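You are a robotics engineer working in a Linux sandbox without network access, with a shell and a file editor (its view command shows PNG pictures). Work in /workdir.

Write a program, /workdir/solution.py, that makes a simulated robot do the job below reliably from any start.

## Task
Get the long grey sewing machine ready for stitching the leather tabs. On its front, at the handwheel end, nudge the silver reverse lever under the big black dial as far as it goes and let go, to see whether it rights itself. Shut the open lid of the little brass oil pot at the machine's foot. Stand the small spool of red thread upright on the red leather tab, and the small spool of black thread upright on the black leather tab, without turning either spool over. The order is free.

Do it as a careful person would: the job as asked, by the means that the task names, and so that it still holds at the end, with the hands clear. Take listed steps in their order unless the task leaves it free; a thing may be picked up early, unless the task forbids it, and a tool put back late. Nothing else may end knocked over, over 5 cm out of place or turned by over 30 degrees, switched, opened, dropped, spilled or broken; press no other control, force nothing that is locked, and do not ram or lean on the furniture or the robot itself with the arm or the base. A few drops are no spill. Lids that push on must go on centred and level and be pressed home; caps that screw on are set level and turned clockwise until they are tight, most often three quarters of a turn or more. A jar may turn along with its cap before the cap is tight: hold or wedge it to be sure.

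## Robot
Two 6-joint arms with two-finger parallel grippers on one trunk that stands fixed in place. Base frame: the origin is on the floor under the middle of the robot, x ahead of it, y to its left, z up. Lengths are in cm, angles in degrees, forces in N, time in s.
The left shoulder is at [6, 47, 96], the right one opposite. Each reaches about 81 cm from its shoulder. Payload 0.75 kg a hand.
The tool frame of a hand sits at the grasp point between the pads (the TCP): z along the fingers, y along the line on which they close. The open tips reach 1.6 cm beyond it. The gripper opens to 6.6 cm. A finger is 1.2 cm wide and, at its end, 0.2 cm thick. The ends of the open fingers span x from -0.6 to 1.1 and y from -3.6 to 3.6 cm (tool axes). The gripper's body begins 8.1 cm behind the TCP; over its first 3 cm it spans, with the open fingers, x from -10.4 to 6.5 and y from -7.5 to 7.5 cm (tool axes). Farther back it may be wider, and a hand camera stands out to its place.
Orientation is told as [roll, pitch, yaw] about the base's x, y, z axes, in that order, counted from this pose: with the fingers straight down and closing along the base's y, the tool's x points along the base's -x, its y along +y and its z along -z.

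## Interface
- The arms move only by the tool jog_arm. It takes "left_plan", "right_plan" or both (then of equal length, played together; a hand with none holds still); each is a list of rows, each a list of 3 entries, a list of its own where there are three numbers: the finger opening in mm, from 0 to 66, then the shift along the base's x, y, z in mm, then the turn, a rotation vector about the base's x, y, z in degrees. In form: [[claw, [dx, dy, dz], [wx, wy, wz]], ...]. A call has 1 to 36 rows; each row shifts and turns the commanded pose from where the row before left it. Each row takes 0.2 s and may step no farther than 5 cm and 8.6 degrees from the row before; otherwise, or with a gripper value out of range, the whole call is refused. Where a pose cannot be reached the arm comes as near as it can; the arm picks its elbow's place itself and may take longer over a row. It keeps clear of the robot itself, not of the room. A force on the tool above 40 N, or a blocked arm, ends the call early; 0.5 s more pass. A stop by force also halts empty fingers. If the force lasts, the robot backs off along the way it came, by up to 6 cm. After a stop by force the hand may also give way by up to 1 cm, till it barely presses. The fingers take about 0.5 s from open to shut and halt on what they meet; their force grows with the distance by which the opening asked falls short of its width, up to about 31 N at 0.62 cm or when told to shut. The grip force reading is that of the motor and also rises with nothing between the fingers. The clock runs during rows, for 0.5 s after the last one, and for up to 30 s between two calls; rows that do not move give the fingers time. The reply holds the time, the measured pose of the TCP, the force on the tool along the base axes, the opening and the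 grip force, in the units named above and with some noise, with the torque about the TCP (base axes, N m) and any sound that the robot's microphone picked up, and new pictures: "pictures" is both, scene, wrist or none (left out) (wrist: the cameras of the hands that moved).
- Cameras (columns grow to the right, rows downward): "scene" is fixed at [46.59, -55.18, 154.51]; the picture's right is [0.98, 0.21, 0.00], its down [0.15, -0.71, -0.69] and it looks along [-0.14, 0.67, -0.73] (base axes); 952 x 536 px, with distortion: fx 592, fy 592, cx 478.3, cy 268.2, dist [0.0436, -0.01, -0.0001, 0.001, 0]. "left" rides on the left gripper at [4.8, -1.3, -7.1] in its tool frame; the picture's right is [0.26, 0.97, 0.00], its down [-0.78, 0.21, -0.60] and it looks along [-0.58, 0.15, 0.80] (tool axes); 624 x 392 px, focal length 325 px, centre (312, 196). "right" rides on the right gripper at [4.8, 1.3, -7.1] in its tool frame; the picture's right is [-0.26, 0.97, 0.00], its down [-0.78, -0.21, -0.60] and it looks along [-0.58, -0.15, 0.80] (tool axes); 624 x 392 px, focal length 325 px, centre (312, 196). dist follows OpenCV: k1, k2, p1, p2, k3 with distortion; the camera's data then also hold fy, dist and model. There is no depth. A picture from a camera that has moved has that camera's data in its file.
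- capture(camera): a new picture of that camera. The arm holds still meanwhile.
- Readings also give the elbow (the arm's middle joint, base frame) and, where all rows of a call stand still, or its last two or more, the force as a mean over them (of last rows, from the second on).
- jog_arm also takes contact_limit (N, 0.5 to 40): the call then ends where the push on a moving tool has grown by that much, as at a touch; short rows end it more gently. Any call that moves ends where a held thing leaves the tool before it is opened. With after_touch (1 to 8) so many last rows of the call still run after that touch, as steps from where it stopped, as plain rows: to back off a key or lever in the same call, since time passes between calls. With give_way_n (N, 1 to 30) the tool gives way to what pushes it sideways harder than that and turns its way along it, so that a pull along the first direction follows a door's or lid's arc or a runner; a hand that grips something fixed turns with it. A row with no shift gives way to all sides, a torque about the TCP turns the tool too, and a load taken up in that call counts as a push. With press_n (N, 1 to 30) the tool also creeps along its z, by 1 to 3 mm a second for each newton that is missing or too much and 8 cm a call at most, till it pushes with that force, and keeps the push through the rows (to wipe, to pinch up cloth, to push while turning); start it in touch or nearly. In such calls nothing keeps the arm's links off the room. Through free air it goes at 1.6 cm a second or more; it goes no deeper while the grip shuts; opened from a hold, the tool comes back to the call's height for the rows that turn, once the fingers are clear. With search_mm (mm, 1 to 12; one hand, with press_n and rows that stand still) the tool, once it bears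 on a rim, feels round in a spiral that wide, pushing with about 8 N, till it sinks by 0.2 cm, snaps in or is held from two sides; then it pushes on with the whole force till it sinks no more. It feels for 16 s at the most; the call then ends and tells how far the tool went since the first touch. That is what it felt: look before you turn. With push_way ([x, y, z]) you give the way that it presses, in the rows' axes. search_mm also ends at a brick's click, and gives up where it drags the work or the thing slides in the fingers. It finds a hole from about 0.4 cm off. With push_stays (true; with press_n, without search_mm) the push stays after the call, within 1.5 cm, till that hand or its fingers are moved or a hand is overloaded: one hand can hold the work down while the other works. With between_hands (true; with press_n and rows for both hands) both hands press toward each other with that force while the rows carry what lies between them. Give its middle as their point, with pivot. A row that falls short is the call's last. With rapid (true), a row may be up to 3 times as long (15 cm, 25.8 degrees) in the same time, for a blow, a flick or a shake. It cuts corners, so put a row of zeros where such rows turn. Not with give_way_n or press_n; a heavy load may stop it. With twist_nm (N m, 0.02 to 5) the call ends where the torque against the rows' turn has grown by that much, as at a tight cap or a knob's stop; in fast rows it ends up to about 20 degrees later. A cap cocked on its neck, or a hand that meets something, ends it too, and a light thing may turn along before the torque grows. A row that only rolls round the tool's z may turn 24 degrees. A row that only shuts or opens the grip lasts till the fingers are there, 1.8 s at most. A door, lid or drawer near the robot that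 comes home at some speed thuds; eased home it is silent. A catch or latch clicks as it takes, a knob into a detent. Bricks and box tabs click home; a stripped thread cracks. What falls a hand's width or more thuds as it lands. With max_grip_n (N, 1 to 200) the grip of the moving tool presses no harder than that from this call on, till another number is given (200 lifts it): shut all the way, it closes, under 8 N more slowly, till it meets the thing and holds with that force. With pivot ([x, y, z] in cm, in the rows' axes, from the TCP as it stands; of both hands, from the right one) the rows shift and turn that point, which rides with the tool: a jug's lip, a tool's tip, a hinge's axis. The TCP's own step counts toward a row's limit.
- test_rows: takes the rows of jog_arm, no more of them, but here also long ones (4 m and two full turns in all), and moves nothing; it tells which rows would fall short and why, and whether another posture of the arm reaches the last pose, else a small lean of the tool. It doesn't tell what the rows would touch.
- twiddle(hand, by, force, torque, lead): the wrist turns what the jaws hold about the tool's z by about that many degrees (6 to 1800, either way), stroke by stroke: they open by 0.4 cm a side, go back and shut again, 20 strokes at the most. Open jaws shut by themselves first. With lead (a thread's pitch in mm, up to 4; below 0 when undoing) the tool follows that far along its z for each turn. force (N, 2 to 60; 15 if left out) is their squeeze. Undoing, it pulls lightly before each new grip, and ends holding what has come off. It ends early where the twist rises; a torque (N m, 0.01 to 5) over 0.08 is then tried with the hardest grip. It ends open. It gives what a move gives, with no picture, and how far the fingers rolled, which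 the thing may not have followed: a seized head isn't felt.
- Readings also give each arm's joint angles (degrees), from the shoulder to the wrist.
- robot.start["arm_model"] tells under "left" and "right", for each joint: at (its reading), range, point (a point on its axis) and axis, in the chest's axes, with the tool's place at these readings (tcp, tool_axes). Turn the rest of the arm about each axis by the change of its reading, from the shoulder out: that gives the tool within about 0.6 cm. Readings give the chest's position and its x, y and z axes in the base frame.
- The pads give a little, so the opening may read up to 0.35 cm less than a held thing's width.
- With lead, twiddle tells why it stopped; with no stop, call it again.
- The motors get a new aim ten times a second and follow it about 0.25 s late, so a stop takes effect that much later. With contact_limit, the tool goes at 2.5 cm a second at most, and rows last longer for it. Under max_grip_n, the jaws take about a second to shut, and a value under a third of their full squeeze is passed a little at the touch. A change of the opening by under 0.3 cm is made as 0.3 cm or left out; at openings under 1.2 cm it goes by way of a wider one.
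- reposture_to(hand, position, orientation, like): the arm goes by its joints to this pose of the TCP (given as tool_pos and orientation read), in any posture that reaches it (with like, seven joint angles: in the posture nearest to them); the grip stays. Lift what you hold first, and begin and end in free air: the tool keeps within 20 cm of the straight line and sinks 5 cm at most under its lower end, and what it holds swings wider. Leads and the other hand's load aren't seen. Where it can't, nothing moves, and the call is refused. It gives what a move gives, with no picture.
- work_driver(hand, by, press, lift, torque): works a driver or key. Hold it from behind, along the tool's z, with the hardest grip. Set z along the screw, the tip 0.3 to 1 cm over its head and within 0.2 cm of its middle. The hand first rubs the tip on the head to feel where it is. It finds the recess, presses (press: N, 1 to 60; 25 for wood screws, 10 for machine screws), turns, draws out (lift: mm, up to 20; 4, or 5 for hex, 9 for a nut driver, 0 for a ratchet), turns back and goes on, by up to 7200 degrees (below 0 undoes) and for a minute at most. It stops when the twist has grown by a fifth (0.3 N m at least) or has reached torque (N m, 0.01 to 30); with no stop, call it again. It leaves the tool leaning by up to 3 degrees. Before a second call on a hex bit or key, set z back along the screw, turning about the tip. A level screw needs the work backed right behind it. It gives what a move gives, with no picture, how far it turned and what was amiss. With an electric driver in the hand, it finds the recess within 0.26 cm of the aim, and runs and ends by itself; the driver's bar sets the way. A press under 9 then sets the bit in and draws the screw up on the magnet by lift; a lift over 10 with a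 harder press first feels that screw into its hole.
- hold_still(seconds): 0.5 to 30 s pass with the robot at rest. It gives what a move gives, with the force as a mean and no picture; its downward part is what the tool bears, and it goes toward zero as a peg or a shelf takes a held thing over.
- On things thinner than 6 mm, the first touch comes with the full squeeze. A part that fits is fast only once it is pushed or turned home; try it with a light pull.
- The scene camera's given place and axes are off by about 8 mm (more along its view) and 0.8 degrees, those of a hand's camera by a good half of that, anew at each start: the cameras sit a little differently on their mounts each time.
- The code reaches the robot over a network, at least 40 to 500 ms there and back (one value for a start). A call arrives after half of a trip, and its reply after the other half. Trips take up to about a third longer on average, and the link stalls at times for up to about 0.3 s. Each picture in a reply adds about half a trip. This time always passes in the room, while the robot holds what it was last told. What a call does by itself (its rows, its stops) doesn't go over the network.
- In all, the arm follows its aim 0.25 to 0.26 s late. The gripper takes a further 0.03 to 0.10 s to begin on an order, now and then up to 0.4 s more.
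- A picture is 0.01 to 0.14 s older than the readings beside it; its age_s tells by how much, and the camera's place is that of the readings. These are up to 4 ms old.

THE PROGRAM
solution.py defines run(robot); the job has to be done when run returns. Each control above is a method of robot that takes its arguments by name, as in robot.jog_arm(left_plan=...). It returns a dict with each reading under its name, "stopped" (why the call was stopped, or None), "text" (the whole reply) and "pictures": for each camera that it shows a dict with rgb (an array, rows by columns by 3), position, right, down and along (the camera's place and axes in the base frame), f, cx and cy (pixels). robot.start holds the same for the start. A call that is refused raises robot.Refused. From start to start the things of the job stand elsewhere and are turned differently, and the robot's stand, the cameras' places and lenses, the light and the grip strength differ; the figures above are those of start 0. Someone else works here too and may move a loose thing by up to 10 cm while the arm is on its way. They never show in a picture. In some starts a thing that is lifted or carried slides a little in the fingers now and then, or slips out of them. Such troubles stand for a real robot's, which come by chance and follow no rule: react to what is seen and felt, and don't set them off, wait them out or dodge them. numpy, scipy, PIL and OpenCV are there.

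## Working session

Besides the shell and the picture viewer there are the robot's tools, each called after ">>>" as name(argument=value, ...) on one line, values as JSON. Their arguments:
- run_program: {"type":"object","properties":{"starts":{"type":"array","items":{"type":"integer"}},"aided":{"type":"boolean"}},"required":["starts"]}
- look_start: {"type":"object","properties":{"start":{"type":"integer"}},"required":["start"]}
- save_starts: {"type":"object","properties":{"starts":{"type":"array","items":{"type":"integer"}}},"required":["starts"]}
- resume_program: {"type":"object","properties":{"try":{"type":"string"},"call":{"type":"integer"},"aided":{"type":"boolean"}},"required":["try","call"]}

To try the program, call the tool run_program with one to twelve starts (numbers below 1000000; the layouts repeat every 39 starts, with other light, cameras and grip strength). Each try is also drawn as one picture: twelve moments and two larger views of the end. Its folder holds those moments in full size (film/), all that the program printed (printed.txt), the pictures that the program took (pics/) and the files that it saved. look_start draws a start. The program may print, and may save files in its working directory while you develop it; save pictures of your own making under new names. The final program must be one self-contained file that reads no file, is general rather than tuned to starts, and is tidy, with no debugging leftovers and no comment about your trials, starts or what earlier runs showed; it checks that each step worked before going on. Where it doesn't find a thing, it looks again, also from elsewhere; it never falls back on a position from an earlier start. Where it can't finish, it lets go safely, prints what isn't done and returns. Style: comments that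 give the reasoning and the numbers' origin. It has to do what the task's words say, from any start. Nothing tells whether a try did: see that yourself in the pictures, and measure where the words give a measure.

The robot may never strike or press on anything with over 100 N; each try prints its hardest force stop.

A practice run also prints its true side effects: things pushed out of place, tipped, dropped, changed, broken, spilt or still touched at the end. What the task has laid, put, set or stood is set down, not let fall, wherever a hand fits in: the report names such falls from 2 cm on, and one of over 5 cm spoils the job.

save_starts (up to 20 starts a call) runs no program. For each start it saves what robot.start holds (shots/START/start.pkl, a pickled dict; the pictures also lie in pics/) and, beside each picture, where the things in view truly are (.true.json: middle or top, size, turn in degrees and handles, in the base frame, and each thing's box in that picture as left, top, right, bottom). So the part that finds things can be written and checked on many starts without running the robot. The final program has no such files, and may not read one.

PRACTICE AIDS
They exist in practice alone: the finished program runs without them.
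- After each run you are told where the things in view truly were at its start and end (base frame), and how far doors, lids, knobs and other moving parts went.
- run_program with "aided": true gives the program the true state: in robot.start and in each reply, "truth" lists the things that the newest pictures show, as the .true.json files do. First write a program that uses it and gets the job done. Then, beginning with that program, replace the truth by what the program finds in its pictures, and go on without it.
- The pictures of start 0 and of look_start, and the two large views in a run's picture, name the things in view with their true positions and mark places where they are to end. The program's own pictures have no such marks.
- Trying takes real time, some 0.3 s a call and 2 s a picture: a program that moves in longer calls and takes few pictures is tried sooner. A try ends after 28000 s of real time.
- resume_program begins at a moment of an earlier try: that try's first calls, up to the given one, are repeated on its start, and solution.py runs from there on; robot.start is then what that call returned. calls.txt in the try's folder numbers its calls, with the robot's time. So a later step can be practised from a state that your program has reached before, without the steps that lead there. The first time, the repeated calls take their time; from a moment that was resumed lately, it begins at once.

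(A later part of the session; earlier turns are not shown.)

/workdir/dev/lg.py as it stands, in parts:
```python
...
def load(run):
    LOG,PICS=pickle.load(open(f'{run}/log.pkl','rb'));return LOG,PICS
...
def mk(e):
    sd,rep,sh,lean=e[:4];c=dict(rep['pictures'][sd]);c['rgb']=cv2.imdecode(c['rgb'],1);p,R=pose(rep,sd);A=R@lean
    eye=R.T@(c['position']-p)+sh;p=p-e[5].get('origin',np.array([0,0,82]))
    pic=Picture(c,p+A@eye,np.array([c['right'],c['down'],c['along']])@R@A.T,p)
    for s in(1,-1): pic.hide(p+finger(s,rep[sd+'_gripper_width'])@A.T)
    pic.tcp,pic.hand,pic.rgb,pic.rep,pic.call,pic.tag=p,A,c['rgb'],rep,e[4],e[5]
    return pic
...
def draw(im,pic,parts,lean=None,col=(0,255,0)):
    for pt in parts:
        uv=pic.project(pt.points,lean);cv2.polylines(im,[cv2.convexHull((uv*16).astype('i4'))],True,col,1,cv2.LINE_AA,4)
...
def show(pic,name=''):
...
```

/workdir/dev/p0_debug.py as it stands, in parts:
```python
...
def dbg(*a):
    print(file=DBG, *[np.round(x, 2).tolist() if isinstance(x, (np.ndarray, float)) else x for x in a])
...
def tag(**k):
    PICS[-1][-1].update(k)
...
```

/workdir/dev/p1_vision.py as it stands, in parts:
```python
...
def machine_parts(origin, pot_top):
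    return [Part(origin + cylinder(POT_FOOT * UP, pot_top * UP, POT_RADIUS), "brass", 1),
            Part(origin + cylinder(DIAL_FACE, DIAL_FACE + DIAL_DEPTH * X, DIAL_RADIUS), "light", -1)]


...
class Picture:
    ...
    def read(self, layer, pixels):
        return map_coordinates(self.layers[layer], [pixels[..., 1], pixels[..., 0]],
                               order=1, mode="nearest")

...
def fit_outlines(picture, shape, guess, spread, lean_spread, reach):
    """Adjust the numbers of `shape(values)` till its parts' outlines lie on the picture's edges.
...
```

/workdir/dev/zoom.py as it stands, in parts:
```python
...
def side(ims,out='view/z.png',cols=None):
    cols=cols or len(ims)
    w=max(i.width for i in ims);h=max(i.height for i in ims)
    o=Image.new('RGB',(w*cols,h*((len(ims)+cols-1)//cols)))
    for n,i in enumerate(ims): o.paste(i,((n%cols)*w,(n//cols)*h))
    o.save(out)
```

>>> run_program(starts=[9,10,18,5], aided=true)

```text
start 9: the program ran to its end; ended at 229 s after 118 calls; force stops 0; side effects: none; picture: runs/008_start9/film.png
truly, at the start (base frame, cm): reverse lever middle [52.8, 7.5, 87.1], turned to -0.0 degrees (shut 0.0, open 22.0); oil reservoir lid middle [53.3, 0.1, 91.2], turned to 110.0 degrees (shut 0.0, open 110.0); thread spool middle [52.7, -11.9, 84.1], turned 114.0 degrees; leather tab middle [33.4, -17.0, 82.1], turned -173.0 degrees; thread spool middle [50.5, -16.9, 84.1], turned -20.0 degrees; leather tab middle [32.0, -3.0, 82.3], turned -180.0 degrees; thread take-up lever middle [56.4, 67.1, 100.9], turned to 0.0 degrees (shut 0.0, open 45.0); thread tension knob middle [55.6, 63.6, 96.7], turned to 120.0 degrees (shut 0.0, open 240.0); walking foot screw middle [61.0, 72.1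, 105.5], turned to 120.0 degrees (shut 0.0, open 240.0); foot pressure screw middle [61.9, 70.2, 106.7], turned to 120.0 degrees (shut 0.0, open 240.0); air valve ball middle [36.9, 83.2, 82.0], slid to -0.0 (shut 0.0, open 0.2); loose elastic cord middle [44.6, 54.2, 82.2]; needle bar middle [61.6, 71.6, 88.6], slid to 0.0 (shut 0.0, open 2.8); handwheel middle [61.2, -11.2, 98.4], turned to 0.0 degrees (shut 0.0, open 360.0); loose elastic cord middle [44.4, 49.5, 82.1]; presser foot middle [63.1, 71.6, 85.8], slid to 0.79 (shut 0.0, open 1.1)
truly, at the end (base frame, cm): reverse lever middle [52.8, 7.5, 87.1], turned to -0.0 degrees (shut 0.0, open 22.0); oil reservoir lid middle [53.3, -3.5, 88.6], turned to -0.0 degrees (shut 0.0, open 110.0); thread spool middle [52.7, -11.9, 84.1], turned 114.0 degrees; leather tab middle [33.4, -17.0, 82.1], turned -173.0 degrees; thread spool middle [44.8, -16.0, 84.1], turned -21.0 degrees; leather tab middle [32.0, -3.0, 82.3], turned -180.0 degrees; loose elastic cord middle [44.4, 49.5, 82.1]; loose elastic cord middle [44.6, 54.2, 82.2]; thread tension knob middle [55.6, 63.6, 96.7], turned to 120.0 degrees (shut 0.0, open 240.0); thread take-up lever middle [56.4, 67.1, 100.9], turned to 0.0 degrees (shut 0.0, open 45.0); foot pressure screw middle [61.9, 70.2, 106.7], turned to 120.0 degrees (shut 0.0, open 240.0); walking foot screw middle [61.0, 72.1, 105.5], turned to 120.0 degrees (shut 0.0, open 240.0); wound bobbin middle [62.2, 22.9, 105.0], turned 90.0 degrees; bobbin winder latch middle [63.7, 25.0, 105.0], turned to 0.0 degrees (shut 0.0, open 46.0)
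truly, parts that move: reverse lever turns from 0 (shut) to 22 (open) degrees: -0 at the start, -0 to 22 on the way, -0 at the end; oil reservoir lid turns from 0 (shut) to 110 (open) degrees: 110 at the start, -0 to 110 on the way, -0 at the end; thread take-up lever turns from 0 (shut) to 45 (open) degrees: 0 at the start, 0 to 0 on the way, 0 at the end; thread tension knob turns from 0 (shut) to 240 (open) degrees: 120 at the start, 120 to 120 on the way, 120 at the end; walking foot screw turns from 0 (shut) to 240 (open) degrees: 120 at the start, 120 to 120 on the way, 120 at the end; foot pressure screw turns from 0 (shut) to 240 (open) degrees: 120 at the start, 120 to 120 on the way, 120 at the end; air valve ball slides from 0 (shut) to 2 (open) mm: -0 at the start, -0 to -0 on the way, -0 at the end; needle bar slides from 0 (shut) to 28 (open) mm: 0 at the start, 0 to 0 on the way, 0 at the end
The reverse lever went to its stop and was let go; it righted itself.
The oil pot is shut.
Trouble: no hand gets at the red spool.
Trouble: no hand gets at the red spool.
Trouble: no hand gets at the red spool.
Trouble: no hand gets at the red spool.
Trouble: the red spool is not where it was.
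Trouble: no hand gets at the red spool.
set()

start 10: the program crashed; ended at 28 s after 16 calls; force stops 0; side effects: reverse lever was not taken as far as it goes; picture: runs/008_start10/film.png
truly, at the start (base frame, cm): reverse lever middle [52.8, 17.5, 87.1], turned to -0.0 degrees (shut 0.0, open 22.0); oil reservoir lid middle [53.3, 10.1, 91.2], turned to 110.0 degrees (shut 0.0, open 110.0); thread spool middle [56.4, -4.0, 84.1], turned -122.0 degrees; leather tab middle [38.9, -16.8, 82.1], turned 17.0 degrees; thread spool middle [36.3, -5.7, 84.1], turned 173.0 degrees; leather tab middle [32.0, 7.0, 82.3], turned -180.0 degrees; thread take-up lever middle [56.4, 77.1, 100.9], turned to 0.0 degrees (shut 0.0, open 45.0); thread tension knob middle [55.6, 73.6, 96.7], turned to 120.0 degrees (shut 0.0, open 240.0); loose elastic cord middle [44.6, 64.2, 82.2]; foot pressure screw middle [61.9, 80.2, 106.7], turned to 120.0 degrees (shut 0.0, open 240.0); loose elastic cord middle [44.4, 59.5, 82.1]; handwheel middle [61.2, -1.2, 98.4], turned to 0.0 degrees (shut 0.0, open 360.0); stitch length dial middle [54.8, 17.5, 92.5], turned to 60.0 degrees (shut 0.0, open 120.0); presser foot middle [63.1, 81.6, 85.8], slid to 0.79 (shut 0.0, open 1.1); bobbin slide plate middle [60.4, 85.0, 82.1], slid to 0.0 (shut 0.0, open 5.0)
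truly, at the end (base frame, cm): reverse lever middle [52.8, 17.5, 87.1], turned to -0.0 degrees (shut 0.0, open 22.0); oil reservoir lid middle [53.3, 10.1, 91.2], turned to 110.0 degrees (shut 0.0, open 110.0); thread spool middle [56.4, -4.0, 84.1], turned -122.0 degrees; leather tab middle [38.9, -16.8, 82.1], turned 17.0 degrees; leather tab middle [32.0, 7.0, 82.3], turned -180.0 degrees; handwheel middle [61.2, -1.2, 98.4], turned to 0.0 degrees (shut 0.0, open 360.0); stitch length dial middle [54.8, 17.5, 92.5], turned to 60.0 degrees (shut 0.0, open 120.0); machine power switch middle [69.3, 10.7, 101.5], turned to -12.0 degrees (shut -12.0, open 12.0); loose elastic cord middle [44.4, 59.5, 82.1]; wound bobbin middle [62.2, 32.9, 105.0], turned 90.0 degrees; bobbin winder latch middle [63.7, 35.0, 105.0], turned to 0.0 degrees (shut 0.0, open 46.0); thin cord middle [54.6, 22.7, 82.5]; thin cord middle [54.4, 22.9, 82.3]; thin cord middle [54.2, 23.7, 82.8]; thin cord middle [54.3, 23.6, 82.5]; thin cord middle [54.3, 23.8, 82.7]
truly, parts that move: reverse lever turns from 0 (shut) to 22 (open) degrees: -0 at the start, -0 to -0 on the way, -0 at the end; oil reservoir lid turns from 0 (shut) to 110 (open) degrees: 110 at the start, 110 to 110 on the way, 110 at the end; thread take-up lever turns from 0 (shut) to 45 (open) degrees: 0 at the start, 0 to 0 on the way, 0 at the end; thread tension knob turns from 0 (shut) to 240 (open) degrees: 120 at the start, 120 to 120 on the way, 120 at the end; foot pressure screw turns from 0 (shut) to 240 (open) degrees: 120 at the start, 120 to 120 on the way, 120 at the end; handwheel turns from 0 (shut) to 360 (open) degrees: 0 at the start, 0 to 0 on the way, 0 at the end; stitch length dial turns from 0 (shut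) to 120 (open) degrees: 60 at the start, 60 to 60 on the way, 60 at the end; presser foot slides from 0 (shut) to 11 (open) mm: 7.9 at the start, 7.9 to 7.9 on the way, 7.9 at the end
Trouble: the left hand's move ended early (out of reach).
Trouble: the left hand's move ended early (out of reach).
Traceback (most recent call last):
  File "solution.py", line 1193, in run
    job.search(job.right, job.sight_machine(job.right, 29, 35))
                          ~~~~~~~~~~~~~~~~~^^^^^^^^^^^^^^^^^^^
  File "solution.py", line 903, in sight_machine
    raise Trouble("the oil pot and the dial were lost from sight")
<run_path>.Trouble: the oil pot and the dial were lost from sight

start 18: the program ran to its end; ended at 109 s after 72 calls; force stops 0; side effects: reverse lever was not taken as far as it goes; picture: runs/008_start18/film.png
truly, at the start (base frame, cm): reverse lever middle [52.8, 17.5, 87.1], turned to -0.0 degrees (shut 0.0, open 22.0); oil reservoir lid middle [53.3, 10.1, 91.2], turned to 110.0 degrees (shut 0.0, open 110.0); thread spool middle [31.8, -10.7, 84.1], turned 49.0 degrees; leather tab middle [34.1, -19.1, 82.1], turned -163.0 degrees; thread spool middle [53.5, 0.3, 84.1], turned 103.0 degrees; leather tab middle [32.0, 7.0, 82.3], turned -180.0 degrees; stitch length dial middle [54.8, 17.5, 92.5], turned to 60.0 degrees (shut 0.0, open 120.0); winder tension knob middle [64.6, 23.4, 107.7], turned to 90.0 degrees (shut 0.0, open 180.0); thin cord middle [54.1, 24.8, 83.0]; thin cord middle [54.2, 23.7, 82.8]; thin cord middle [53.9, 25.4, 82.9]; thin cord middle [53.7, 26.1, 82.8]; thin cord middle [53.8, 25.1, 82.7]; thin cord middle [54.1, 24.2, 82.7]; thin cord middle [53.7, 26.5, 82.9]; thin cord middle [54.3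, 23.8, 82.7]
truly, at the end (base frame, cm): reverse lever middle [52.8, 17.5, 87.1], turned to -0.0 degrees (shut 0.0, open 22.0); oil reservoir lid middle [53.3, 10.1, 91.2], turned to 110.0 degrees (shut 0.0, open 110.0); thread spool middle [33.0, -20.4, 84.4], turned 39.0 degrees; leather tab middle [33.2, -20.1, 82.1], turned -163.0 degrees; thread spool middle [53.5, 0.3, 84.1], turned 103.0 degrees; leather tab middle [32.0, 7.0, 82.3], turned -180.0 degrees; thin cord middle [53.2, 29.4, 82.7]; thin cord middle [53.3, 29.4, 82.4]; thin cord middle [53.4, 29.1, 82.7]; thin cord middle [53.3, 29.1, 82.4]; winder tension knob middle [64.6, 23.4, 107.7], turned to 90.0 degrees (shut 0.0, open 180.0); thin cord middle [53.3, 28.7, 82.2]; thin cord middle [53.5, 28.7, 82.4]; thin cord middle [53.6, 27.7, 82.6]; thin cord middle [53.7, 27.8, 82.5]; thin cord middle [53.6, 27.5, 82.3]
truly, parts that move: reverse lever turns from 0 (shut) to 22 (open) degrees: -0 at the start, -0 to -0 on the way, -0 at the end; oil reservoir lid turns from 0 (shut) to 110 (open) degrees: 110 at the start, 110 to 110 on the way, 110 at the end; stitch length dial turns from 0 (shut) to 120 (open) degrees: 60 at the start, 60 to 60 on the way, 60 at the end; winder tension knob turns from 0 (shut) to 180 (open) degrees: 90 at the start, 90 to 90 on the way, 90 at the end; handwheel turns from 0 (shut) to 360 (open) degrees: 0 at the start, 0 to 0 on the way, 0 at the end; machine power switch turns from -12 (shut) to 12 (open) degrees: -12 at the start, -12 to -12 on the way, -12 at the end; bobbin winder latch turns from 0 (shut) to 46 (open) degrees: 0 at the start, 0 to 0 on the way, 0 at the end; thread tension knob turns from 0 (shut) to 240 (open) degrees: 120 at the start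, 120 to 120 on the way, 120 at the end
Trouble: the left hand's move ended early (out of reach).
Trouble: the left hand's move ended early (out of reach).
Trouble: no hand gets at the black spool.
Trouble: no hand gets at the black spool.
Trouble: no hand gets at the black spool.
Trouble: no hand gets at the black spool.
Trouble: no hand gets at the black spool.
{'red'}

start 5: the program ran to its end; ended at 139 s after 96 calls; force stops 0; side effects: reverse lever was not taken as far as it goes; picture: runs/008_start5/film.png
truly, at the start (base frame, cm): reverse lever middle [52.8, 22.5, 87.1], turned to -0.0 degrees (shut 0.0, open 22.0); oil reservoir lid middle [53.3, 15.1, 91.2], turned to 110.0 degrees (shut 0.0, open 110.0); thread spool middle [59.1, -3.3, 84.1], turned -86.0 degrees; leather tab middle [34.8, -16.1, 82.1], turned 75.0 degrees; thread spool middle [43.9, 7.0, 84.1], turned 148.0 degrees; leather tab middle [32.0, 12.0, 82.3], turned -180.0 degrees; thread tension knob middle [55.6, 78.6, 96.7], turned to 120.0 degrees (shut 0.0, open 240.0); loose elastic cord middle [44.6, 69.2, 82.2]; loose elastic cord middle [44.4, 64.5, 82.1]; handwheel middle [61.2, 3.8, 98.4], turned to 0.0 degrees (shut 0.0, open 360.0); presser foot middle [63.1, 86.6, 85.8], slid to 0.79 (shut 0.0, open 1.1); stitch length dial middle [54.8, 22.5, 92.5], turned to 60.0 degrees (shut 0.0, open 120.0); bobbin slide plate middle [60.4, 90.0, 82.1], slid to 0.0 (shut 0.0, open 5.0)
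truly, at the end (base frame, cm): reverse lever middle [52.8, 22.5, 87.1], turned to -0.0 degrees (shut 0.0, open 22.0); oil reservoir lid middle [53.3, 15.1, 91.2], turned to 110.0 degrees (shut 0.0, open 110.0); thread spool middle [35.1, -15.8, 84.4], turned -69.0 degrees; leather tab middle [34.8, -16.1, 82.1], turned 74.0 degrees; thread spool middle [31.7, 12.2, 84.6], turned 160.0 degrees; leather tab middle [31.9, 11.8, 82.3], turned 180.0 degrees; wound bobbin middle [62.2, 37.9, 105.0], turned 90.0 degrees; bobbin winder latch middle [63.7, 40.0, 105.0], turned to 0.0 degrees (shut 0.0, open 46.0); loose elastic cord middle [44.4, 64.5, 82.1]; winder tension knob middle [64.6, 28.4, 107.7], turned to 90.0 degrees (shut 0.0, open 180.0); thin cord middle [53.2, 34.4, 82.7]; thin cord middle [53.4, 34.1, 82.7]; thin cord middle [53.3, 34.4, 82.4]; thin cord middle [53.3, 34.1, 82.4]; stitch length dial middle [54.8, 22.5, 92.5], turned to 60.0 degrees (shut 0.0, open 120.0); thin cord middle [53.3, 33.7, 82.2]
truly, parts that move: reverse lever turns from 0 (shut) to 22 (open) degrees: -0 at the start, -0 to -0 on the way, -0 at the end; oil reservoir lid turns from 0 (shut) to 110 (open) degrees: 110 at the start, 110 to 110 on the way, 110 at the end; thread tension knob turns from 0 (shut) to 240 (open) degrees: 120 at the start, 120 to 120 on the way, 120 at the end; handwheel turns from 0 (shut) to 360 (open) degrees: 0 at the start, 0 to 0 on the way, 0 at the end; presser foot slides from 0 (shut) to 11 (open) mm: 7.9 at the start, 7.9 to 7.9 on the way, 7.9 at the end; stitch length dial turns from 0 (shut) to 120 (open) degrees: 60 at the start, 60 to 60 on the way, 60 at the end; bobbin slide plate slides from 0 (shut) to 50 (open) mm: 0 at the start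, 0 to 0 on the way, 0 at the end; winder tension knob turns from 0 (shut) to 180 (open) degrees: 90 at the start, 90 to 90 on the way, 90 at the end
Trouble: the left hand's move ended early (out of reach).
Trouble: the left hand's move ended early (out of reach).
{'red', 'black'}
```

```bash
cd /workdir; cat > dev/d.sh <<'E'
#!/bin/sh
# d.sh run from to : compact debug log
sed -n "${2:-1},${3:-9999}p" /workdir/runs/$1/dbg.txt | sed 's/, /,/g; s/np.float64//g; s/  */ /g' | cut -c1-${W:-200}
E
chmod +x dev/d.sh; dev/d.sh 008_start10 | head -24; echo; dev/d.sh 008_start9 | grep -v "^ jog" | tail -42
```

```text
left camera [-0.14,-0.38,0.01] 0.97
right camera [-0.4,-0.34,0.09] 0.83
 route [0.0,0.0,0.0] 0.0 [inf,1.37]
 jog r 1 t 3.4 tcp [30.2,-46.9,112.37] lag [-0.2,-0.1,-0.38] rot [-1,-1,0] F [7,1,1] w 6.61 j [1,103,-1] rev=-0.0 oil=110.0 sp[3.1,-10.6,2.1]t0 sp[-17.0,-12.3,2.1]t0
 route [0.0,0.0,0.0] 0.0 [inf,7.18]
 jog l 2 t 6.9 tcp [29.67,26.26,110.2] lag [0.33,-0.26,-0.2] rot [-1,0,0] F [-7,8,-7] w 6.61 j [-9,76,23] rev=-0.0 oil=110.0 sp[3.1,-10.6,2.1]t0 sp[-17.0,-12.3,2.1]t0
 jog l 3 t 7.7 tcp [29.71,26.15,110.18] lag [0.29,-0.15,-0.18] rot [-1,0,0] F [-6,8,-6] w 6.61 j [-9,76,23] rev=-0.0 oil=110.0 sp[3.1,-10.6,2.1]t0 sp[-17.0,-12.3,2.1]t0
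M left [51.37,8.6,79.7] [51.37,8.6,79.7] [0.55,-1.26,2.63] [0.67,1.0] [0.72,1.0]
look_at left [0.0,8.0,9.5] 26 [3.0,11.5,-48.7,48.0]
 route [0.0,0.0,0.0] 0.0 [11.55,4.3]
 jog l 4 t 10.7 tcp [-12.92,18.18,15.87] lag [0.12,0.25,-0.78] rot [0,1,0] F [1,0,5] w 6.61 j [64,24,-85] rev=-0.0 oil=110.0 sp[3.1,-10.6,2.1]t0 sp[-17.0,-12.3,2.1]t0
 jog l 5 t 11.5 tcp [-12.88,18.18,15.84] lag [0.08,0.25,-0.75] rot [0,1,0] F [2,1,7] w 6.61 j [65,24,-85] rev=-0.0 oil=110.0 sp[3.1,-10.6,2.1]t0 sp[-17.0,-12.3,2.1]t0
M left [54.9,7.8,82.01] [3.53,-0.8,2.31] [3.92,-0.72,-1.19] [1.0,1.0] [0.75,0.94]
look_at left [0.0,8.0,9.5] 20 [2.8,6.0,-50.6,48.0]
 route [0.0,0.0,0.0] 0.0 [5.99,4.06]
 jog l 6 t 13.1 tcp [-8.37,15.04,13.62] lag [0.36,0.05,-0.11] rot [0,0,-1] F [-12,3,-2] w 6.61 j [66,27,-83] rev=-0.0 oil=110.0 sp[3.1,-10.6,2.1]t0 sp[-17.0,-12.3,2.1]t0
 jog l 7 t 14.1 tcp [-8.29,14.98,13.64] lag [0.28,0.11,-0.13] rot [0,0,-1] F [-13,2,0] w 6.61 j [66,27,-83] rev=-0.0 oil=110.0 sp[3.1,-10.6,2.1]t0 sp[-17.0,-12.3,2.1]t0
M left [54.41,7.49,82.42] [-0.49,-0.31,0.41] [0.61,-0.37,-1.4] [1.0,0.89] [0.78,0.74]
stance [2.6,3.2,-0.8,48.0]
 jog l 8 t 15.9 tcp [-5.88,14.11,11.56] lag [2.93,-2.24,-1.93] rot [-1,0,28] F [-11,6,3] w 6.61 j [15,4,-12] ["row 5 (row 5: the arm can't take that pose from this posture; short by 0.6 cm and 5.0 deg
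TROUBLE the left hand's move ended early (out of reach)
look_at left [0.0,8.0,9.5] 20 [2.8,6.0,-51.3,48.0]
 route [0.0,0.0,0.0] 0.0 [4.71,-2.3]
 jog l 9 t 16.8 tcp [-5.83,14.06,11.64] lag [-2.13,1.14,1.88] rot [-1,0,-22] F [-9,4,0] w 6.61 j [15,4,-13] ["row 1 (row 1: the arm can't take that pose from this posture; short by 0.6 cm and 5.0 degr

look_at right [-19.31,-13.45,3.08] 22 [3.0,22.4,57.5,10.0]
 route [0.0,0.0,0.0] 0.0 [7.46,3.69]
tab red [-19.31,-13.45,0.08,96.79] [-19.3,-13.44,0.06,96.68]
PLAN red right [2.2,2.5,17.4,50.0] [2.5,19.1,17.9,50.0]
 route [0.0,0.0,0.0] 0.0 [8.23,3.35]
spool red [-0.74,-8.72,-0.89] [-1.31,-7.25,-0.45]
PLAN red right [1.8,2.2,58.8,50.0] [2.3,17.3,77.9,50.0]
 route [0.0,0.0,0.0] 0.0 [7.87,-1.67]
 route [0.0,0.0,0.0] 25.0 [6.36,1.8]
spool red [-1.31,-7.25,-0.45] [-0.75,-8.75,-0.87]
PLAN red right [2.2,2.5,17.3,50.0] [2.5,19.1,17.9,50.0]
 route [0.0,0.0,0.0] 0.0 [7.34,-1.5]
 route [0.0,0.0,0.0] 25.0 [6.26,2.06]
spool red [-0.75,-8.75,-0.87] [-1.34,-7.28,-0.5]
PLAN red right [1.8,2.3,58.8,50.0] [2.3,17.3,77.9,50.0]
 route [0.0,0.0,0.0] 0.0 [7.62,-1.57]
 route [0.0,0.0,0.0] 25.0 [6.25,1.78]
spool red [-1.34,-7.28,-0.5] None
TROUBLE the red spool is not where it was
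look_at right [-8,-12,3] 32 [3.0,20.5,54.1,10.0]
 route [0.0,0.0,0.0] 0.0 [10.6,4.22]
search {'black': [-7.8,-12.7,-0.5],'red': [0.2,-8.5,-0.4]} {'black': [-20.9,0.5,0.3,89.4],'red': [-19.3,-13.4,0.1,96.7]}
look_at right [-19.3,-13.44,3.06] 22 [3.0,22.3,57.5,10.0]
 route [0.0,0.0,0.0] 0.0 [19.58,14.7]
tab red [-19.3,-13.44,0.06,96.68] [-19.32,-13.46,0.05,96.72]
PLAN red right [1.5,1.8,17.0,50.0] [2.5,19.2,17.9,50.0]
 route [0.0,0.0,0.0] 0.0 [8.23,3.46]
spool red [0.23,-8.51,-0.39] [-1.21,-7.27,-0.46]
PLAN red right [1.7,2.1,58.8,50.0] [2.3,17.3,77.9,50.0]
 route [0.0,0.0,0.0] 0.0 [7.33,-1.61]
 route [0.0,0.0,0.0] 25.0 [5.89,1.84]
spool red [-1.21,-7.27,-0.46] [-0.76,-8.73,-0.87]
PLAN red right [2.2,2.5,17.4,50.0] [2.5,19.2,17.9,50.0]
 route [0.0,0.0,0.0] 0.0 [7.35,-1.46]
 route [0.0,0.0,0.0] 25.0 [6.27,2.0]
spool red [-0.76,-8.73,-0.87] [-1.3,-7.24,-0.47]
PLAN red right [1.8,2.2,58.8,50.0] [2.3,17.3,77.9,50.0]
 route [0.0,0.0,0.0] 0.0 [7.72,-1.65]
 route [0.0,0.0,0.0] 25.0 [6.28,1.8]
spool red [-1.3,-7.24,-0.47] [-0.75,-8.7,-0.89]
TROUBLE no hand gets at the red spool
 route [0.0,0.0,0.0] 0.0 [7.42,4.02]
```

```bash
cd /workdir; cat > dev/z6.py <<'E'
exec(open('dev/lg.py').read().split("if __name__")[0])
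ims=[]
for run,n in(('008_start9',(0,1)),('008_start18',(-1,-2)),('008_start5',(0,3))):
    L,P=load('runs/'+run)
    S=[e for e in P if e[5].get('kind')=='spool' and (run!='008_start9' or e[5]['colour']=='red')]
    for i in n:
        pic=mk(S[i]);im=np.array(show(pic,run))
        f=fit_outlines(pic,lambda o:machine_parts(o,6.78),np.zeros(3),np.full(3,1.5),.7,1.2);print(run,np.round(f.values,1),np.round(f.lean,1),f.in_view.round(2),f.matched.round(2),pic.tag['foot'] is not None and (pic.tag['foot']-f.values).round(1))
        draw(im,pic,machine_parts(f.values,6.78),f.lean,col=(255,255,0));ims.append(Image.fromarray(im))
side(ims,cols=3)
E
python3 dev/z6.py;  dev/d.sh 008_start9 | grep -v "^ jog" | grep -v route| sed -n 4,50p | cut -c1-150
```

```text
008_start9 [-0.9 -0.1 -0.2] [ 0. -0. -0.] [0.52 0.  ] [0.3 0. ] [-0.4 -7.2 -0.2]
008_start9 [-0.1  0.  -1.4] [ 0.2  0.  -0.4] [0.88 0.43] [0.82 1.  ] [-0.6 -8.7  0.5]
008_start18 [-0.4 -0.4  0.5] [-0.1 -0.   0. ] [0.58 0.  ] [0.89 0.  ] [-20.6 -17.1  -0.7]
008_start18 [0.8 0.7 0.1] [-0.1  0.  -0. ] [1.   0.36] [0.94 0.39] [-21.6 -18.1  -0.5]
008_start5 [-0.1  0.1 -0.2] [-0.7  0.3 -0.5] [1. 1.] [0.7  0.82] [-9.  -4.3 -0.1]
008_start5 [-0.7 -0.  -0.1] [-0.  -0.  -0.1] [0.2 0. ] [0.85 0.  ] [  6.4 -14.2  -0.3]
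look_at left [0.0,8.0,9.5] 26 [3.0,8.7,-54.7,48.0]
M left [53.38,-3.25,81.95] [0.45,-0.59,0.46] [0.84,-1.16,0.53] [1.0,1.0] [0.78,0.98]
look_at left [0.0,8.0,9.5] 20 [2.8,3.7,-59.5,48.0]
M left [53.34,-3.23,82.06] [-0.05,0.02,0.1] [0.11,-0.12,-0.08] [1.0,0.94] [0.78,0.88]
stance [2.6,3.0,-10.2,48.0]
M left [53.67,-2.68,81.9] [0.33,0.55,-0.16] [-1.61,0.29,-0.4] [0.25,1.0] [0.62,0.72]
tips [-1.03,11.82,6.65]
tips [-0.33,11.35,3.79] True
swing 0 0.91
look_at left [0.0,8.0,9.5] 20 [2.8,3.9,-59.0,48.0]
M left [53.35,-3.15,82.02] [-0.32,-0.48,0.12] [0.86,-1.04,0.69] [1.0,1.0] [0.73,0.88]
open lid looks shut False [1.0,0.4,1.0,0.51]
stance [2.0,2.3,-23.6,48.0]
tips [-0.41,6.18,10.25]
tips [0.26,-1.4,6.96]
look_at left [0.0,8.0,9.5] 26 [3.0,7.6,-53.0,35.0]
M left [53.3,-3.0,81.93] [-0.05,0.15,-0.08] [-0.72,-0.45,-0.25] [1.0,1.0] [0.83,0.97]
lid looks shut True [1.0,0.0,1.0,0.0]
look_at right [0.0,8.0,9.5] 29 [3.0,10.1,61.6,35.0]
M right [52.9,-3.04,82.12] [-0.03,-0.38,0.63] [-0.42,2.27,-1.21] [1.0,1.0] [0.84,0.86]
search {'black': [24.2,-4.7,0.2]} {}
look_at right [-8,-12,3] 32 [3.0,20.5,54.1,10.0]
search {'black': [-2.0,-13.6,-0.5],'red': [0.4,-8.4,-0.4]} {'red': [-19.4,-13.4,-0.0,95.9]}
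look_at right [-19,-3,3] 32 [3.0,24.7,71.3,10.0]
search {'black': [-1.9,-13.6,-0.5]} {'red': [-19.4,-13.4,-0.0,95.9],'black': [-20.9,0.5,0.3,89.4]}
look_at right [-19.38,-13.42,2.95] 22 [3.0,22.4,57.6,10.0]
tab red [-19.38,-13.42,-0.05,95.86] [-19.33,-13.45,0.05,96.77]
PLAN red right [1.4,1.7,16.9,50.0] [2.5,19.2,17.9,50.0]
spool red [0.35,-8.44,-0.41] [-1.27,-7.29,-0.42]
PLAN red right [1.8,2.2,58.8,50.0] [2.3,17.3,77.9,50.0]
spool red [-1.27,-7.29,-0.42] [-0.72,-8.69,-0.88]
PLAN red right [2.2,2.5,17.4,50.0] [2.5,19.2,17.9,50.0]
spool red [-0.72,-8.69,-0.88] [-1.34,-7.26,-0.49]
PLAN red right [1.8,2.3,58.9,50.0] [2.3,17.3,77.9,50.0]
spool red [-1.34,-7.26,-0.49] [-0.75,-8.72,-0.87]
TROUBLE no hand gets at the red spool
look_at right [-19.33,-13.45,3.05] 22 [3.0,22.4,57.6,10.0]
tab red [-19.33,-13.45,0.05,96.77] [-19.31,-13.46,0.05,96.8]
PLAN red right [2.2,2.5,17.4,50.0] [2.5,19.2,17.9,50.0]
spool red [-0.75,-8.72,-0.87] [-1.38,-7.26,-0.48]
PLAN red right [1.9,2.3,58.9,50.0] [2.3,17.3,77.9,50.0]
spool red [-1.38,-7.26,-0.48] [-0.76,-8.72,-0.88]
PLAN red right [2.2,2.5,17.4,50.0] [2.5,19.2,17.9,50.0]
spool red [-0.76,-8.72,-0.88] [-1.26,-7.26,-0.47]
PLAN red right [1.7,2.2,58.8,50.0] [2.3,17.3,77.9,50.0]
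spool red [-1.26,-7.26,-0.47] [-0.76,-8.71,-0.88]
TROUBLE no hand gets at the red spool
```

View /workdir/view/z.png

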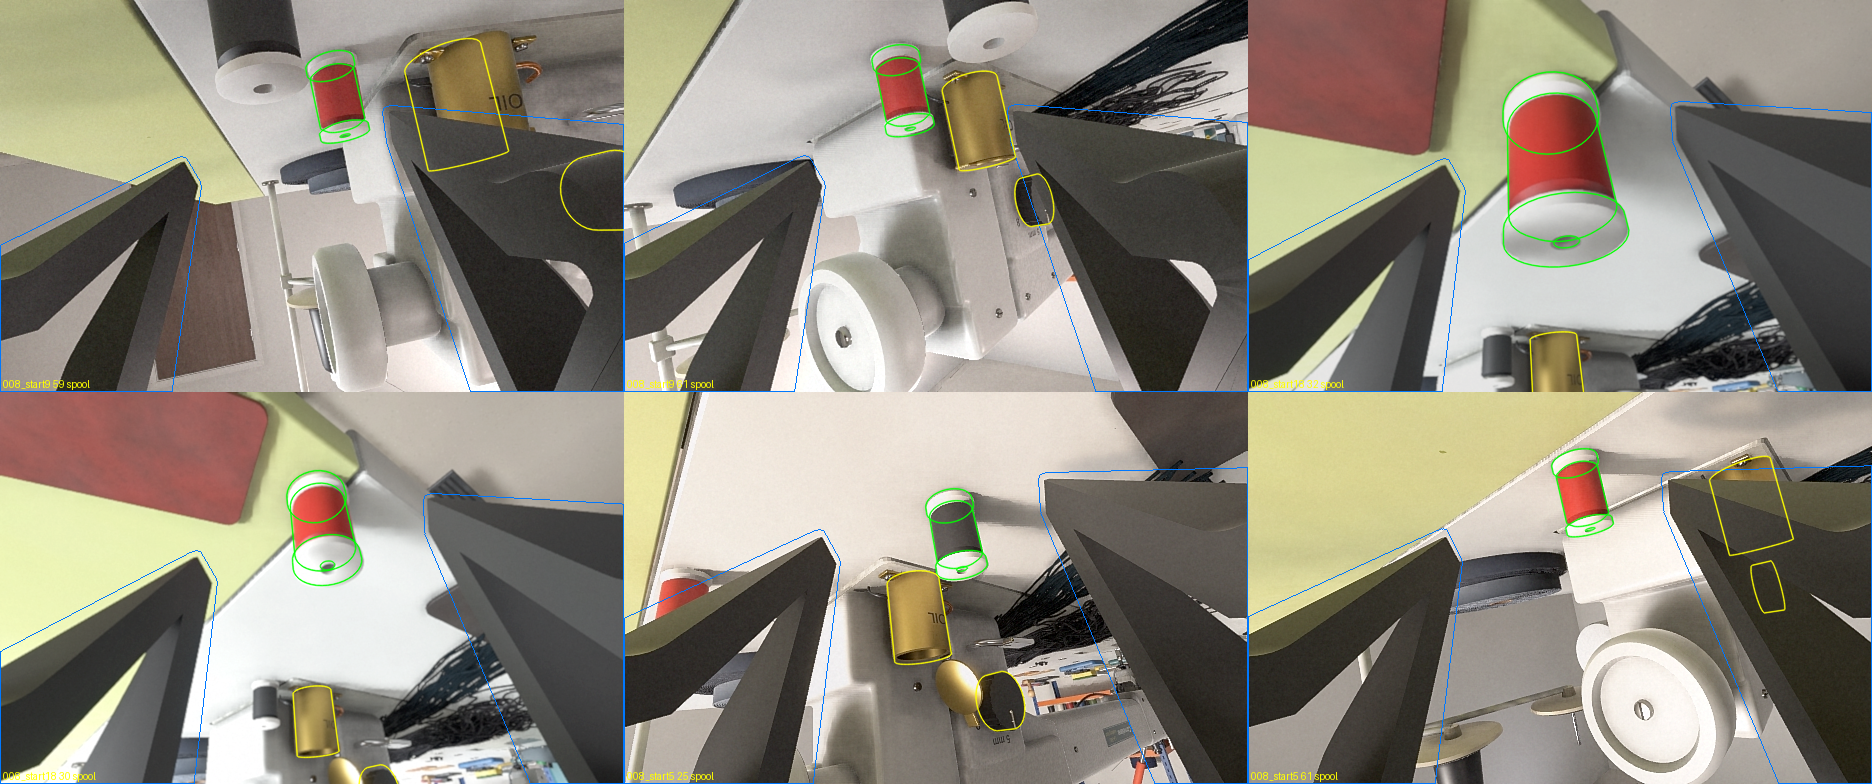

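```bash
cd /workdir; dev/d.sh 008_start9 | grep "^ jog r" | awk '{print $3,$7,$(NF-1),$NF}' | sed -n 8,24p; python3 dev/lg.py 008_start9 | tr -d "' " | cut -c1-500; python3 dev/lg.py 008_start9 search
```

```text
56 [-25.02,-18.01,13.37] sp[-0.6,-8.5,2.1]t0 sp[-2.8,-13.5,2.1]t0
57 [-24.95,-18.05,13.34] sp[-0.6,-8.5,2.1]t0 sp[-2.8,-13.5,2.1]t0
58 [-9.65,-11.97,7.22] sp[-0.6,-8.5,2.1]t0 sp[-8.5,-12.6,2.1]t0
59 [-9.57,-11.89,7.26] sp[-0.6,-8.5,2.1]t0 sp[-8.5,-12.6,2.1]t0
60 [-6.52,-15.8,7.8] sp[-0.6,-8.5,2.1]t0 sp[-8.5,-12.6,2.1]t0
61 [-6.52,-15.87,7.77] sp[-0.6,-8.5,2.1]t0 sp[-8.5,-12.6,2.1]t0
62 [-10.29,-11.89,7.17] sp[-0.6,-8.5,2.1]t0 sp[-8.5,-12.6,2.1]t0
63 [-10.29,-11.86,7.21] sp[-0.6,-8.5,2.1]t0 sp[-8.5,-12.6,2.1]t0
64 [-6.52,-15.89,7.87] sp[-0.6,-8.5,2.1]t0 sp[-8.5,-12.6,2.1]t0
65 [-6.5,-15.89,7.88] sp[-0.6,-8.5,2.1]t0 sp[-8.5,-12.6,2.1]t0
66 [-25.01,-18.43,13.02] sp[-0.6,-8.5,2.1]t0 sp[-8.5,-12.6,2.1]t0
67 [-25.03,-18.43,13.06] sp[-0.6,-8.5,2.1]t0 sp[-8.5,-12.6,2.1]t0
68 [-10.77,-12.51,6.99] sp[-0.6,-8.5,2.1]t0 sp[-8.5,-12.6,2.1]t0
69 [-10.67,-12.39,7.01] sp[-0.6,-8.5,2.1]t0 sp[-8.5,-12.6,2.1]t0
70 [-6.71,-15.83,7.81] sp[-0.6,-8.5,2.1]t0 sp[-8.5,-12.6,2.1]t0
71 [-6.75,-15.84,7.77] sp[-0.6,-8.5,2.1]t0 sp[-8.5,-12.6,2.1]t0
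72 [-10.24,-11.8,7.47] sp[-0.6,-8.5,2.1]t0 sp[-8.5,-12.6,2.1]t0
[(0,-1,None),(1,0,None),(2,3,findmachine),(3,5,findmachine),(4,7,sight),(5,9,sight),(6,11,lever),(7,29,lever),(8,31,sight),(9,48,lid),(10,51,search),(11,53,search),(12,55,search),(13,57,tab),(14,59,spool),(15,61,spool),(16,63,spool),(17,65,spool),(18,67,tab),(19,69,spool),(20,71,spool),(21,73,spool),(22,75,spool),(23,77,tab),(24,79,spool),(25,81,spool),(26,83,spool),(27,85,spool),(28,87,tab),(29,89,spool),(30,91,spool),(31,93,spool),(32,95,spool),(33,97,tab),(34,99,spool),(35,101,spool),(36,103,
```

View /workdir/view/z.png

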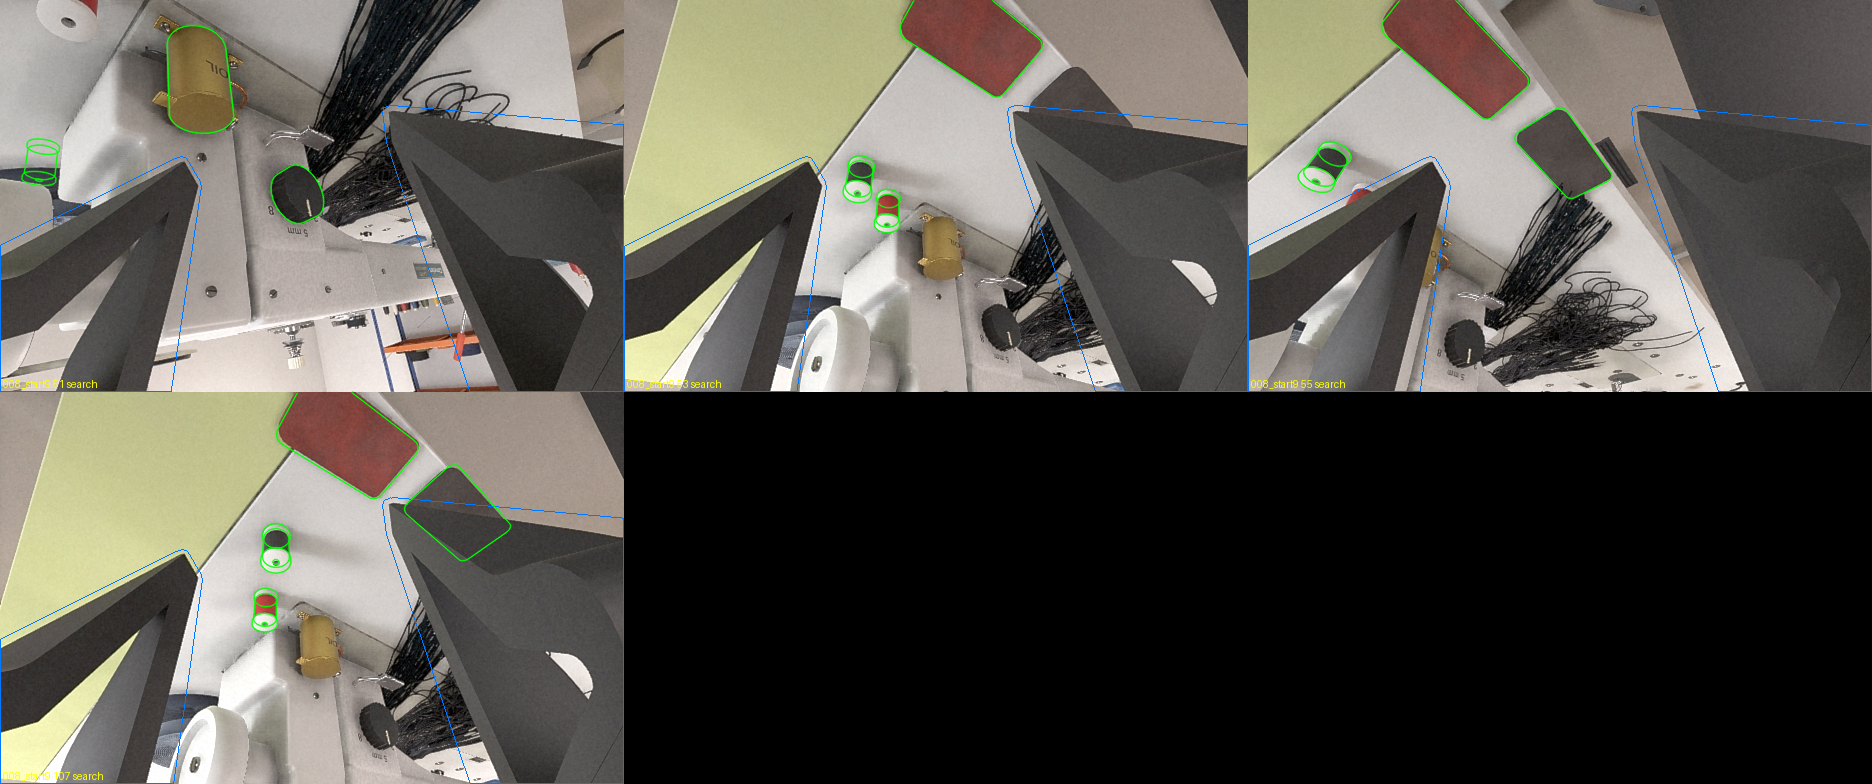

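```bash
cd /workdir; W=150 dev/d.sh 008_start18 | sed -n '/^PLAN red/,/INSPECT/p' | sed 's/rev=.*oil=[0-9.-]* //; s/ w [0-9.]* j [^ ]*//'; python3 dev/lg.py 008_start18 held over inspect
```

```text
PLAN red right [3.0,17.9,54.4,20.0] [3.0,18.9,44.6,20.0]
 route [0.0,0.0,0.0] 0.0 [8.09,11.02]
 jog r 27 t 44.5 tcp [-24.76,-23.23,12.33] lag [0.28,0.47,-0.9] rot [-1,-1,0] F [0,-2,4] sp[-21.5,-17.3,2.1]t0 s
 jog r 28 t 45.3 tcp [-24.77,-23.19,12.3] lag [0.29,0.43,-0.87] rot [-1,-1,0] F [-1,-2,6] sp[-21.5,-17.3,2.1]t0 
spool red [-20.8,-17.63,-0.58] [-20.58,-17.1,-0.67]
 jog r 29 t 46.9 tcp [-22.95,-20.45,7.34] lag [0.53,0.78,-0.51] rot [0,-1,0] F [-7,-11,2] sp[-21.5,-17.3,2.1]t0 
 jog r 30 t 47.7 tcp [-22.93,-20.37,7.3] lag [0.51,0.7,-0.47] rot [0,-1,0] F [-6,-11,2] sp[-21.5,-17.3,2.1]t0 sp
spool red [-20.58,-17.1,-0.67] [-20.84,-17.37,-0.43]
miss [-1.87,-0.05,5.68]
 jog r 31 t 50.0 tcp [-20.91,-17.45,2.67] lag [0.55,0.74,-0.51] rot [0,-1,0] F [-8,-11,4] sp[-21.5,-17.3,2.1]t0 
 jog r 32 t 50.9 tcp [-20.88,-17.42,2.68] lag [0.52,0.71,-0.52] rot [0,-1,0] F [-7,-11,4] sp[-21.5,-17.3,2.1]t0 
spool red [-20.84,-17.37,-0.43] [-20.99,-17.59,-0.19]
miss [0.15,-0.0,-0.19]
 jog r 33 t 54.2 tcp [-20.79,-17.28,2.71] lag [0.43,0.57,-0.55] rot [0,-1,0] F [-5,-7,4] sp[-21.5,-17.3,2.2]t0 s
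 jog r 34 t 55.0 tcp [-20.78,-17.27,2.71] lag [0.42,0.56,-0.55] rot [0,-1,0] F [-4,-6,5] sp[-21.5,-17.3,2.2]t0 s
held [1.34,-0.06,2.6] [1.22,-0.04,2.56] [-1.07,-2.48] [0.67,0.55,0.68,1.0]
 jog r 35 t 56.3 tcp [-20.99,-17.55,3.06] lag [0.63,0.84,1.22] rot [1,-2,0] F [-1,0,-10] sp[-21.7,-17.5,2.5]t1 s
 jog r 36 t 57.5 tcp [-20.8,-17.27,4.75] lag [0.64,0.83,1.3] rot [1,-2,0] F [-2,0,-10] sp[-21.5,-17.3,4.2]t1 sp[
 route [0.0,0.0,0.0] 0.0 [17.18,7.19]
 jog r 37 t 58.6 tcp [-20.51,-19.59,5.51] lag [0.4,0.24,0.66] rot [1,-2,0] F [8,14,-6] sp[-21.3,-19.5,5.0]t2 sp[
 jog r 38 t 59.6 tcp [-19.9,-21.71,5.18] lag [0.49,0.27,0.57] rot [1,-2,-1] F [10,13,-5] sp[-20.7,-21.7,4.6]t2 s
 jog r 39 t 60.6 tcp [-19.22,-23.88,4.99] lag [0.5,0.36,0.57] rot [1,-2,-1] F [10,13,-5] sp[-20.0,-23.8,4.4]t1 s
 jog r 40 t 61.7 tcp [-18.51,-25.96,5.03] lag [0.48,0.36,0.47] rot [1,-2,-1] F [10,12,-3] sp[-19.3,-25.9,4.5]t1 
 jog r 41 t 62.5 tcp [-18.52,-26.01,5.03] lag [0.49,0.41,0.47] rot [1,-2,-1] F [9,11,-4] sp[-19.3,-25.9,4.5]t1 s
held [1.22,-0.04,2.56] [1.2,-0.02,2.57] [-0.68,-1.58] [0.57,0.61,0.68,1.0]
tab [-18.18,-25.81,0.06,107.36] [-18.7,-25.93,0.15,107.72]
 jog r 42 t 63.9 tcp [-18.12,-25.66,5.2] lag [0.17,0.34,-0.69] rot [-1,-1,0] F [4,2,6] sp[-18.8,-25.6,4.6]t1 sp[
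 jog r 43 t 64.9 tcp [-18.37,-25.65,4.32] lag [0.13,0.29,-0.96] rot [-1,0,0] F [3,2,8] sp[-19.1,-25.6,3.7]t1 sp[
 jog r 44 t 65.9 tcp [-18.39,-25.61,3.97] lag [0.15,0.25,-0.96] rot [-1,0,0] F [1,1,7] sp[-19.1,-25.6,3.4]t1 sp[
 jog r 45 t 66.9 tcp [-18.45,-25.65,3.59] lag [0.22,0.27,-0.93] rot [-1,0,0] F [1,1,7] sp[-19.2,-25.6,3.0]t1 sp[
 jog r 46 t 68.0 tcp [-18.41,-25.63,3.28] lag [0.22,0.25,-0.97] rot [-1,0,-1] F [2,1,7] sp[-19.1,-25.6,2.7]t1 sp
 jog r 47 t 69.0 tcp [-18.35,-25.53,3.02] lag [0.18,0.14,-1.06] rot [-1,0,-1] F [2,1,8] sp[-19.1,-25.5,2.4]t0 sp
 jog r 48 t 70.0 tcp [-18.25,-25.45,3.03] lag [0.07,-0.0,-1.42] rot [-2,0,-1] F [0,1,14] sp[-19.0,-25.4,2.4]t0 s
 jog r 49 t 71.5 tcp [-18.18,-25.41,2.92] lag [-0.06,-0.14,-1.66] rot [-2,1,-1] F [0,-1,17] sp[-19.0,-25.4,2.4]t
 jog r 50 t 72.6 tcp [-18.13,-25.38,2.86] lag [-0.21,-0.29,-1.95] rot [-2,1,-1] F [0,0,20] sp[-19.0,-25.4,2.4]t0
 jog r 51 t 73.6 tcp [-18.1,-25.33,2.75] lag [-0.36,-0.48,-2.19] rot [-2,1,-1] F [4,3,20] sp[-19.0,-25.4,2.4]t0 
 jog r 52 t 74.6 tcp [-18.1,-25.32,2.64] lag [-0.49,-0.65,-2.43] rot [-3,2,-1] F [5,5,20] sp[-19.0,-25.4,2.4]t0 s
 jog r 53 t 75.6 tcp [-18.09,-25.3,2.54] lag [-0.64,-0.83,-2.68] rot [-3,2,-1] F [4,5,24] sp[-19.0,-25.4,2.4]t0 s
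 jog r 54 t 76.7 tcp [-18.07,-25.28,2.49] lag [-0.8,-1.03,-2.98] rot [-4,2,-1] F [7,8,31] sp[-19.0,-25.4,2.4]t0 s
 jog r 55 t 77.7 tcp [-18.06,-25.24,2.48] lag [-0.96,-1.25,-3.32] rot [-4,3,-1] F [5,9,36] sp[-19.0,-25.4,2.4]t0 
down [-18.06,-25.24,2.48] 1.47 True
 jog r 56 t 79.2 tcp [-19.24,-26.66,2.53] lag [0.22,0.17,-0.35] rot [-1,-1,0] F [3,2,-1] sp[-20.3,-26.9,2.5]t2 s
 jog r 57 t 80.4 tcp [-19.37,-26.78,2.47] lag [0.35,0.29,-0.29] rot [0,-1,0] F [1,2,-2] sp[-20.3,-27.0,2.4]t0 sp
rest [-0.93,-1.07,-0.5]
 jog r 58 t 81.3 tcp [-19.38,-26.79,2.47] lag [0.36,0.3,-0.29] rot [0,-1,0] F [1,2,-2] sp[-20.3,-27.0,2.4]t0 sp[
 jog r 59 t 84.1 tcp [-23.85,-31.31,12.99] lag [0.17,0.03,0.05] rot [0,-1,0] F [9,11,-4] sp[-20.3,-27.0,2.4]t0 s
look_at right [-18.7,-25.93,3.15] 22 [3.0,10.2,55.4,10.0]
 route [0.0,0.0,0.0] 0.0 [9.03,12.16]
 jog r 60 t 85.5 tcp [-24.78,-31.76,15.09] lag [0.43,0.46,-0.52] rot [-1,-1,0] F [-8,-8,-4] sp[-20.3,-27.0,2.4]
 jog r 61 t 86.3 tcp [-24.76,-31.75,15.11] lag [0.41,0.45,-0.54] rot [-1,-1,0] F [-7,-8,-4] sp[-20.3,-27.0,2.4]
tab red [-18.7,-25.93,0.15,107.72] [-19.1,-26.8,0.09,106.85]
spool red [-19.58,-26.98,-0.35] [-19.51,-27.16,-0.13]
INSPECT red [-0.23,0.49,-0.22]
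```

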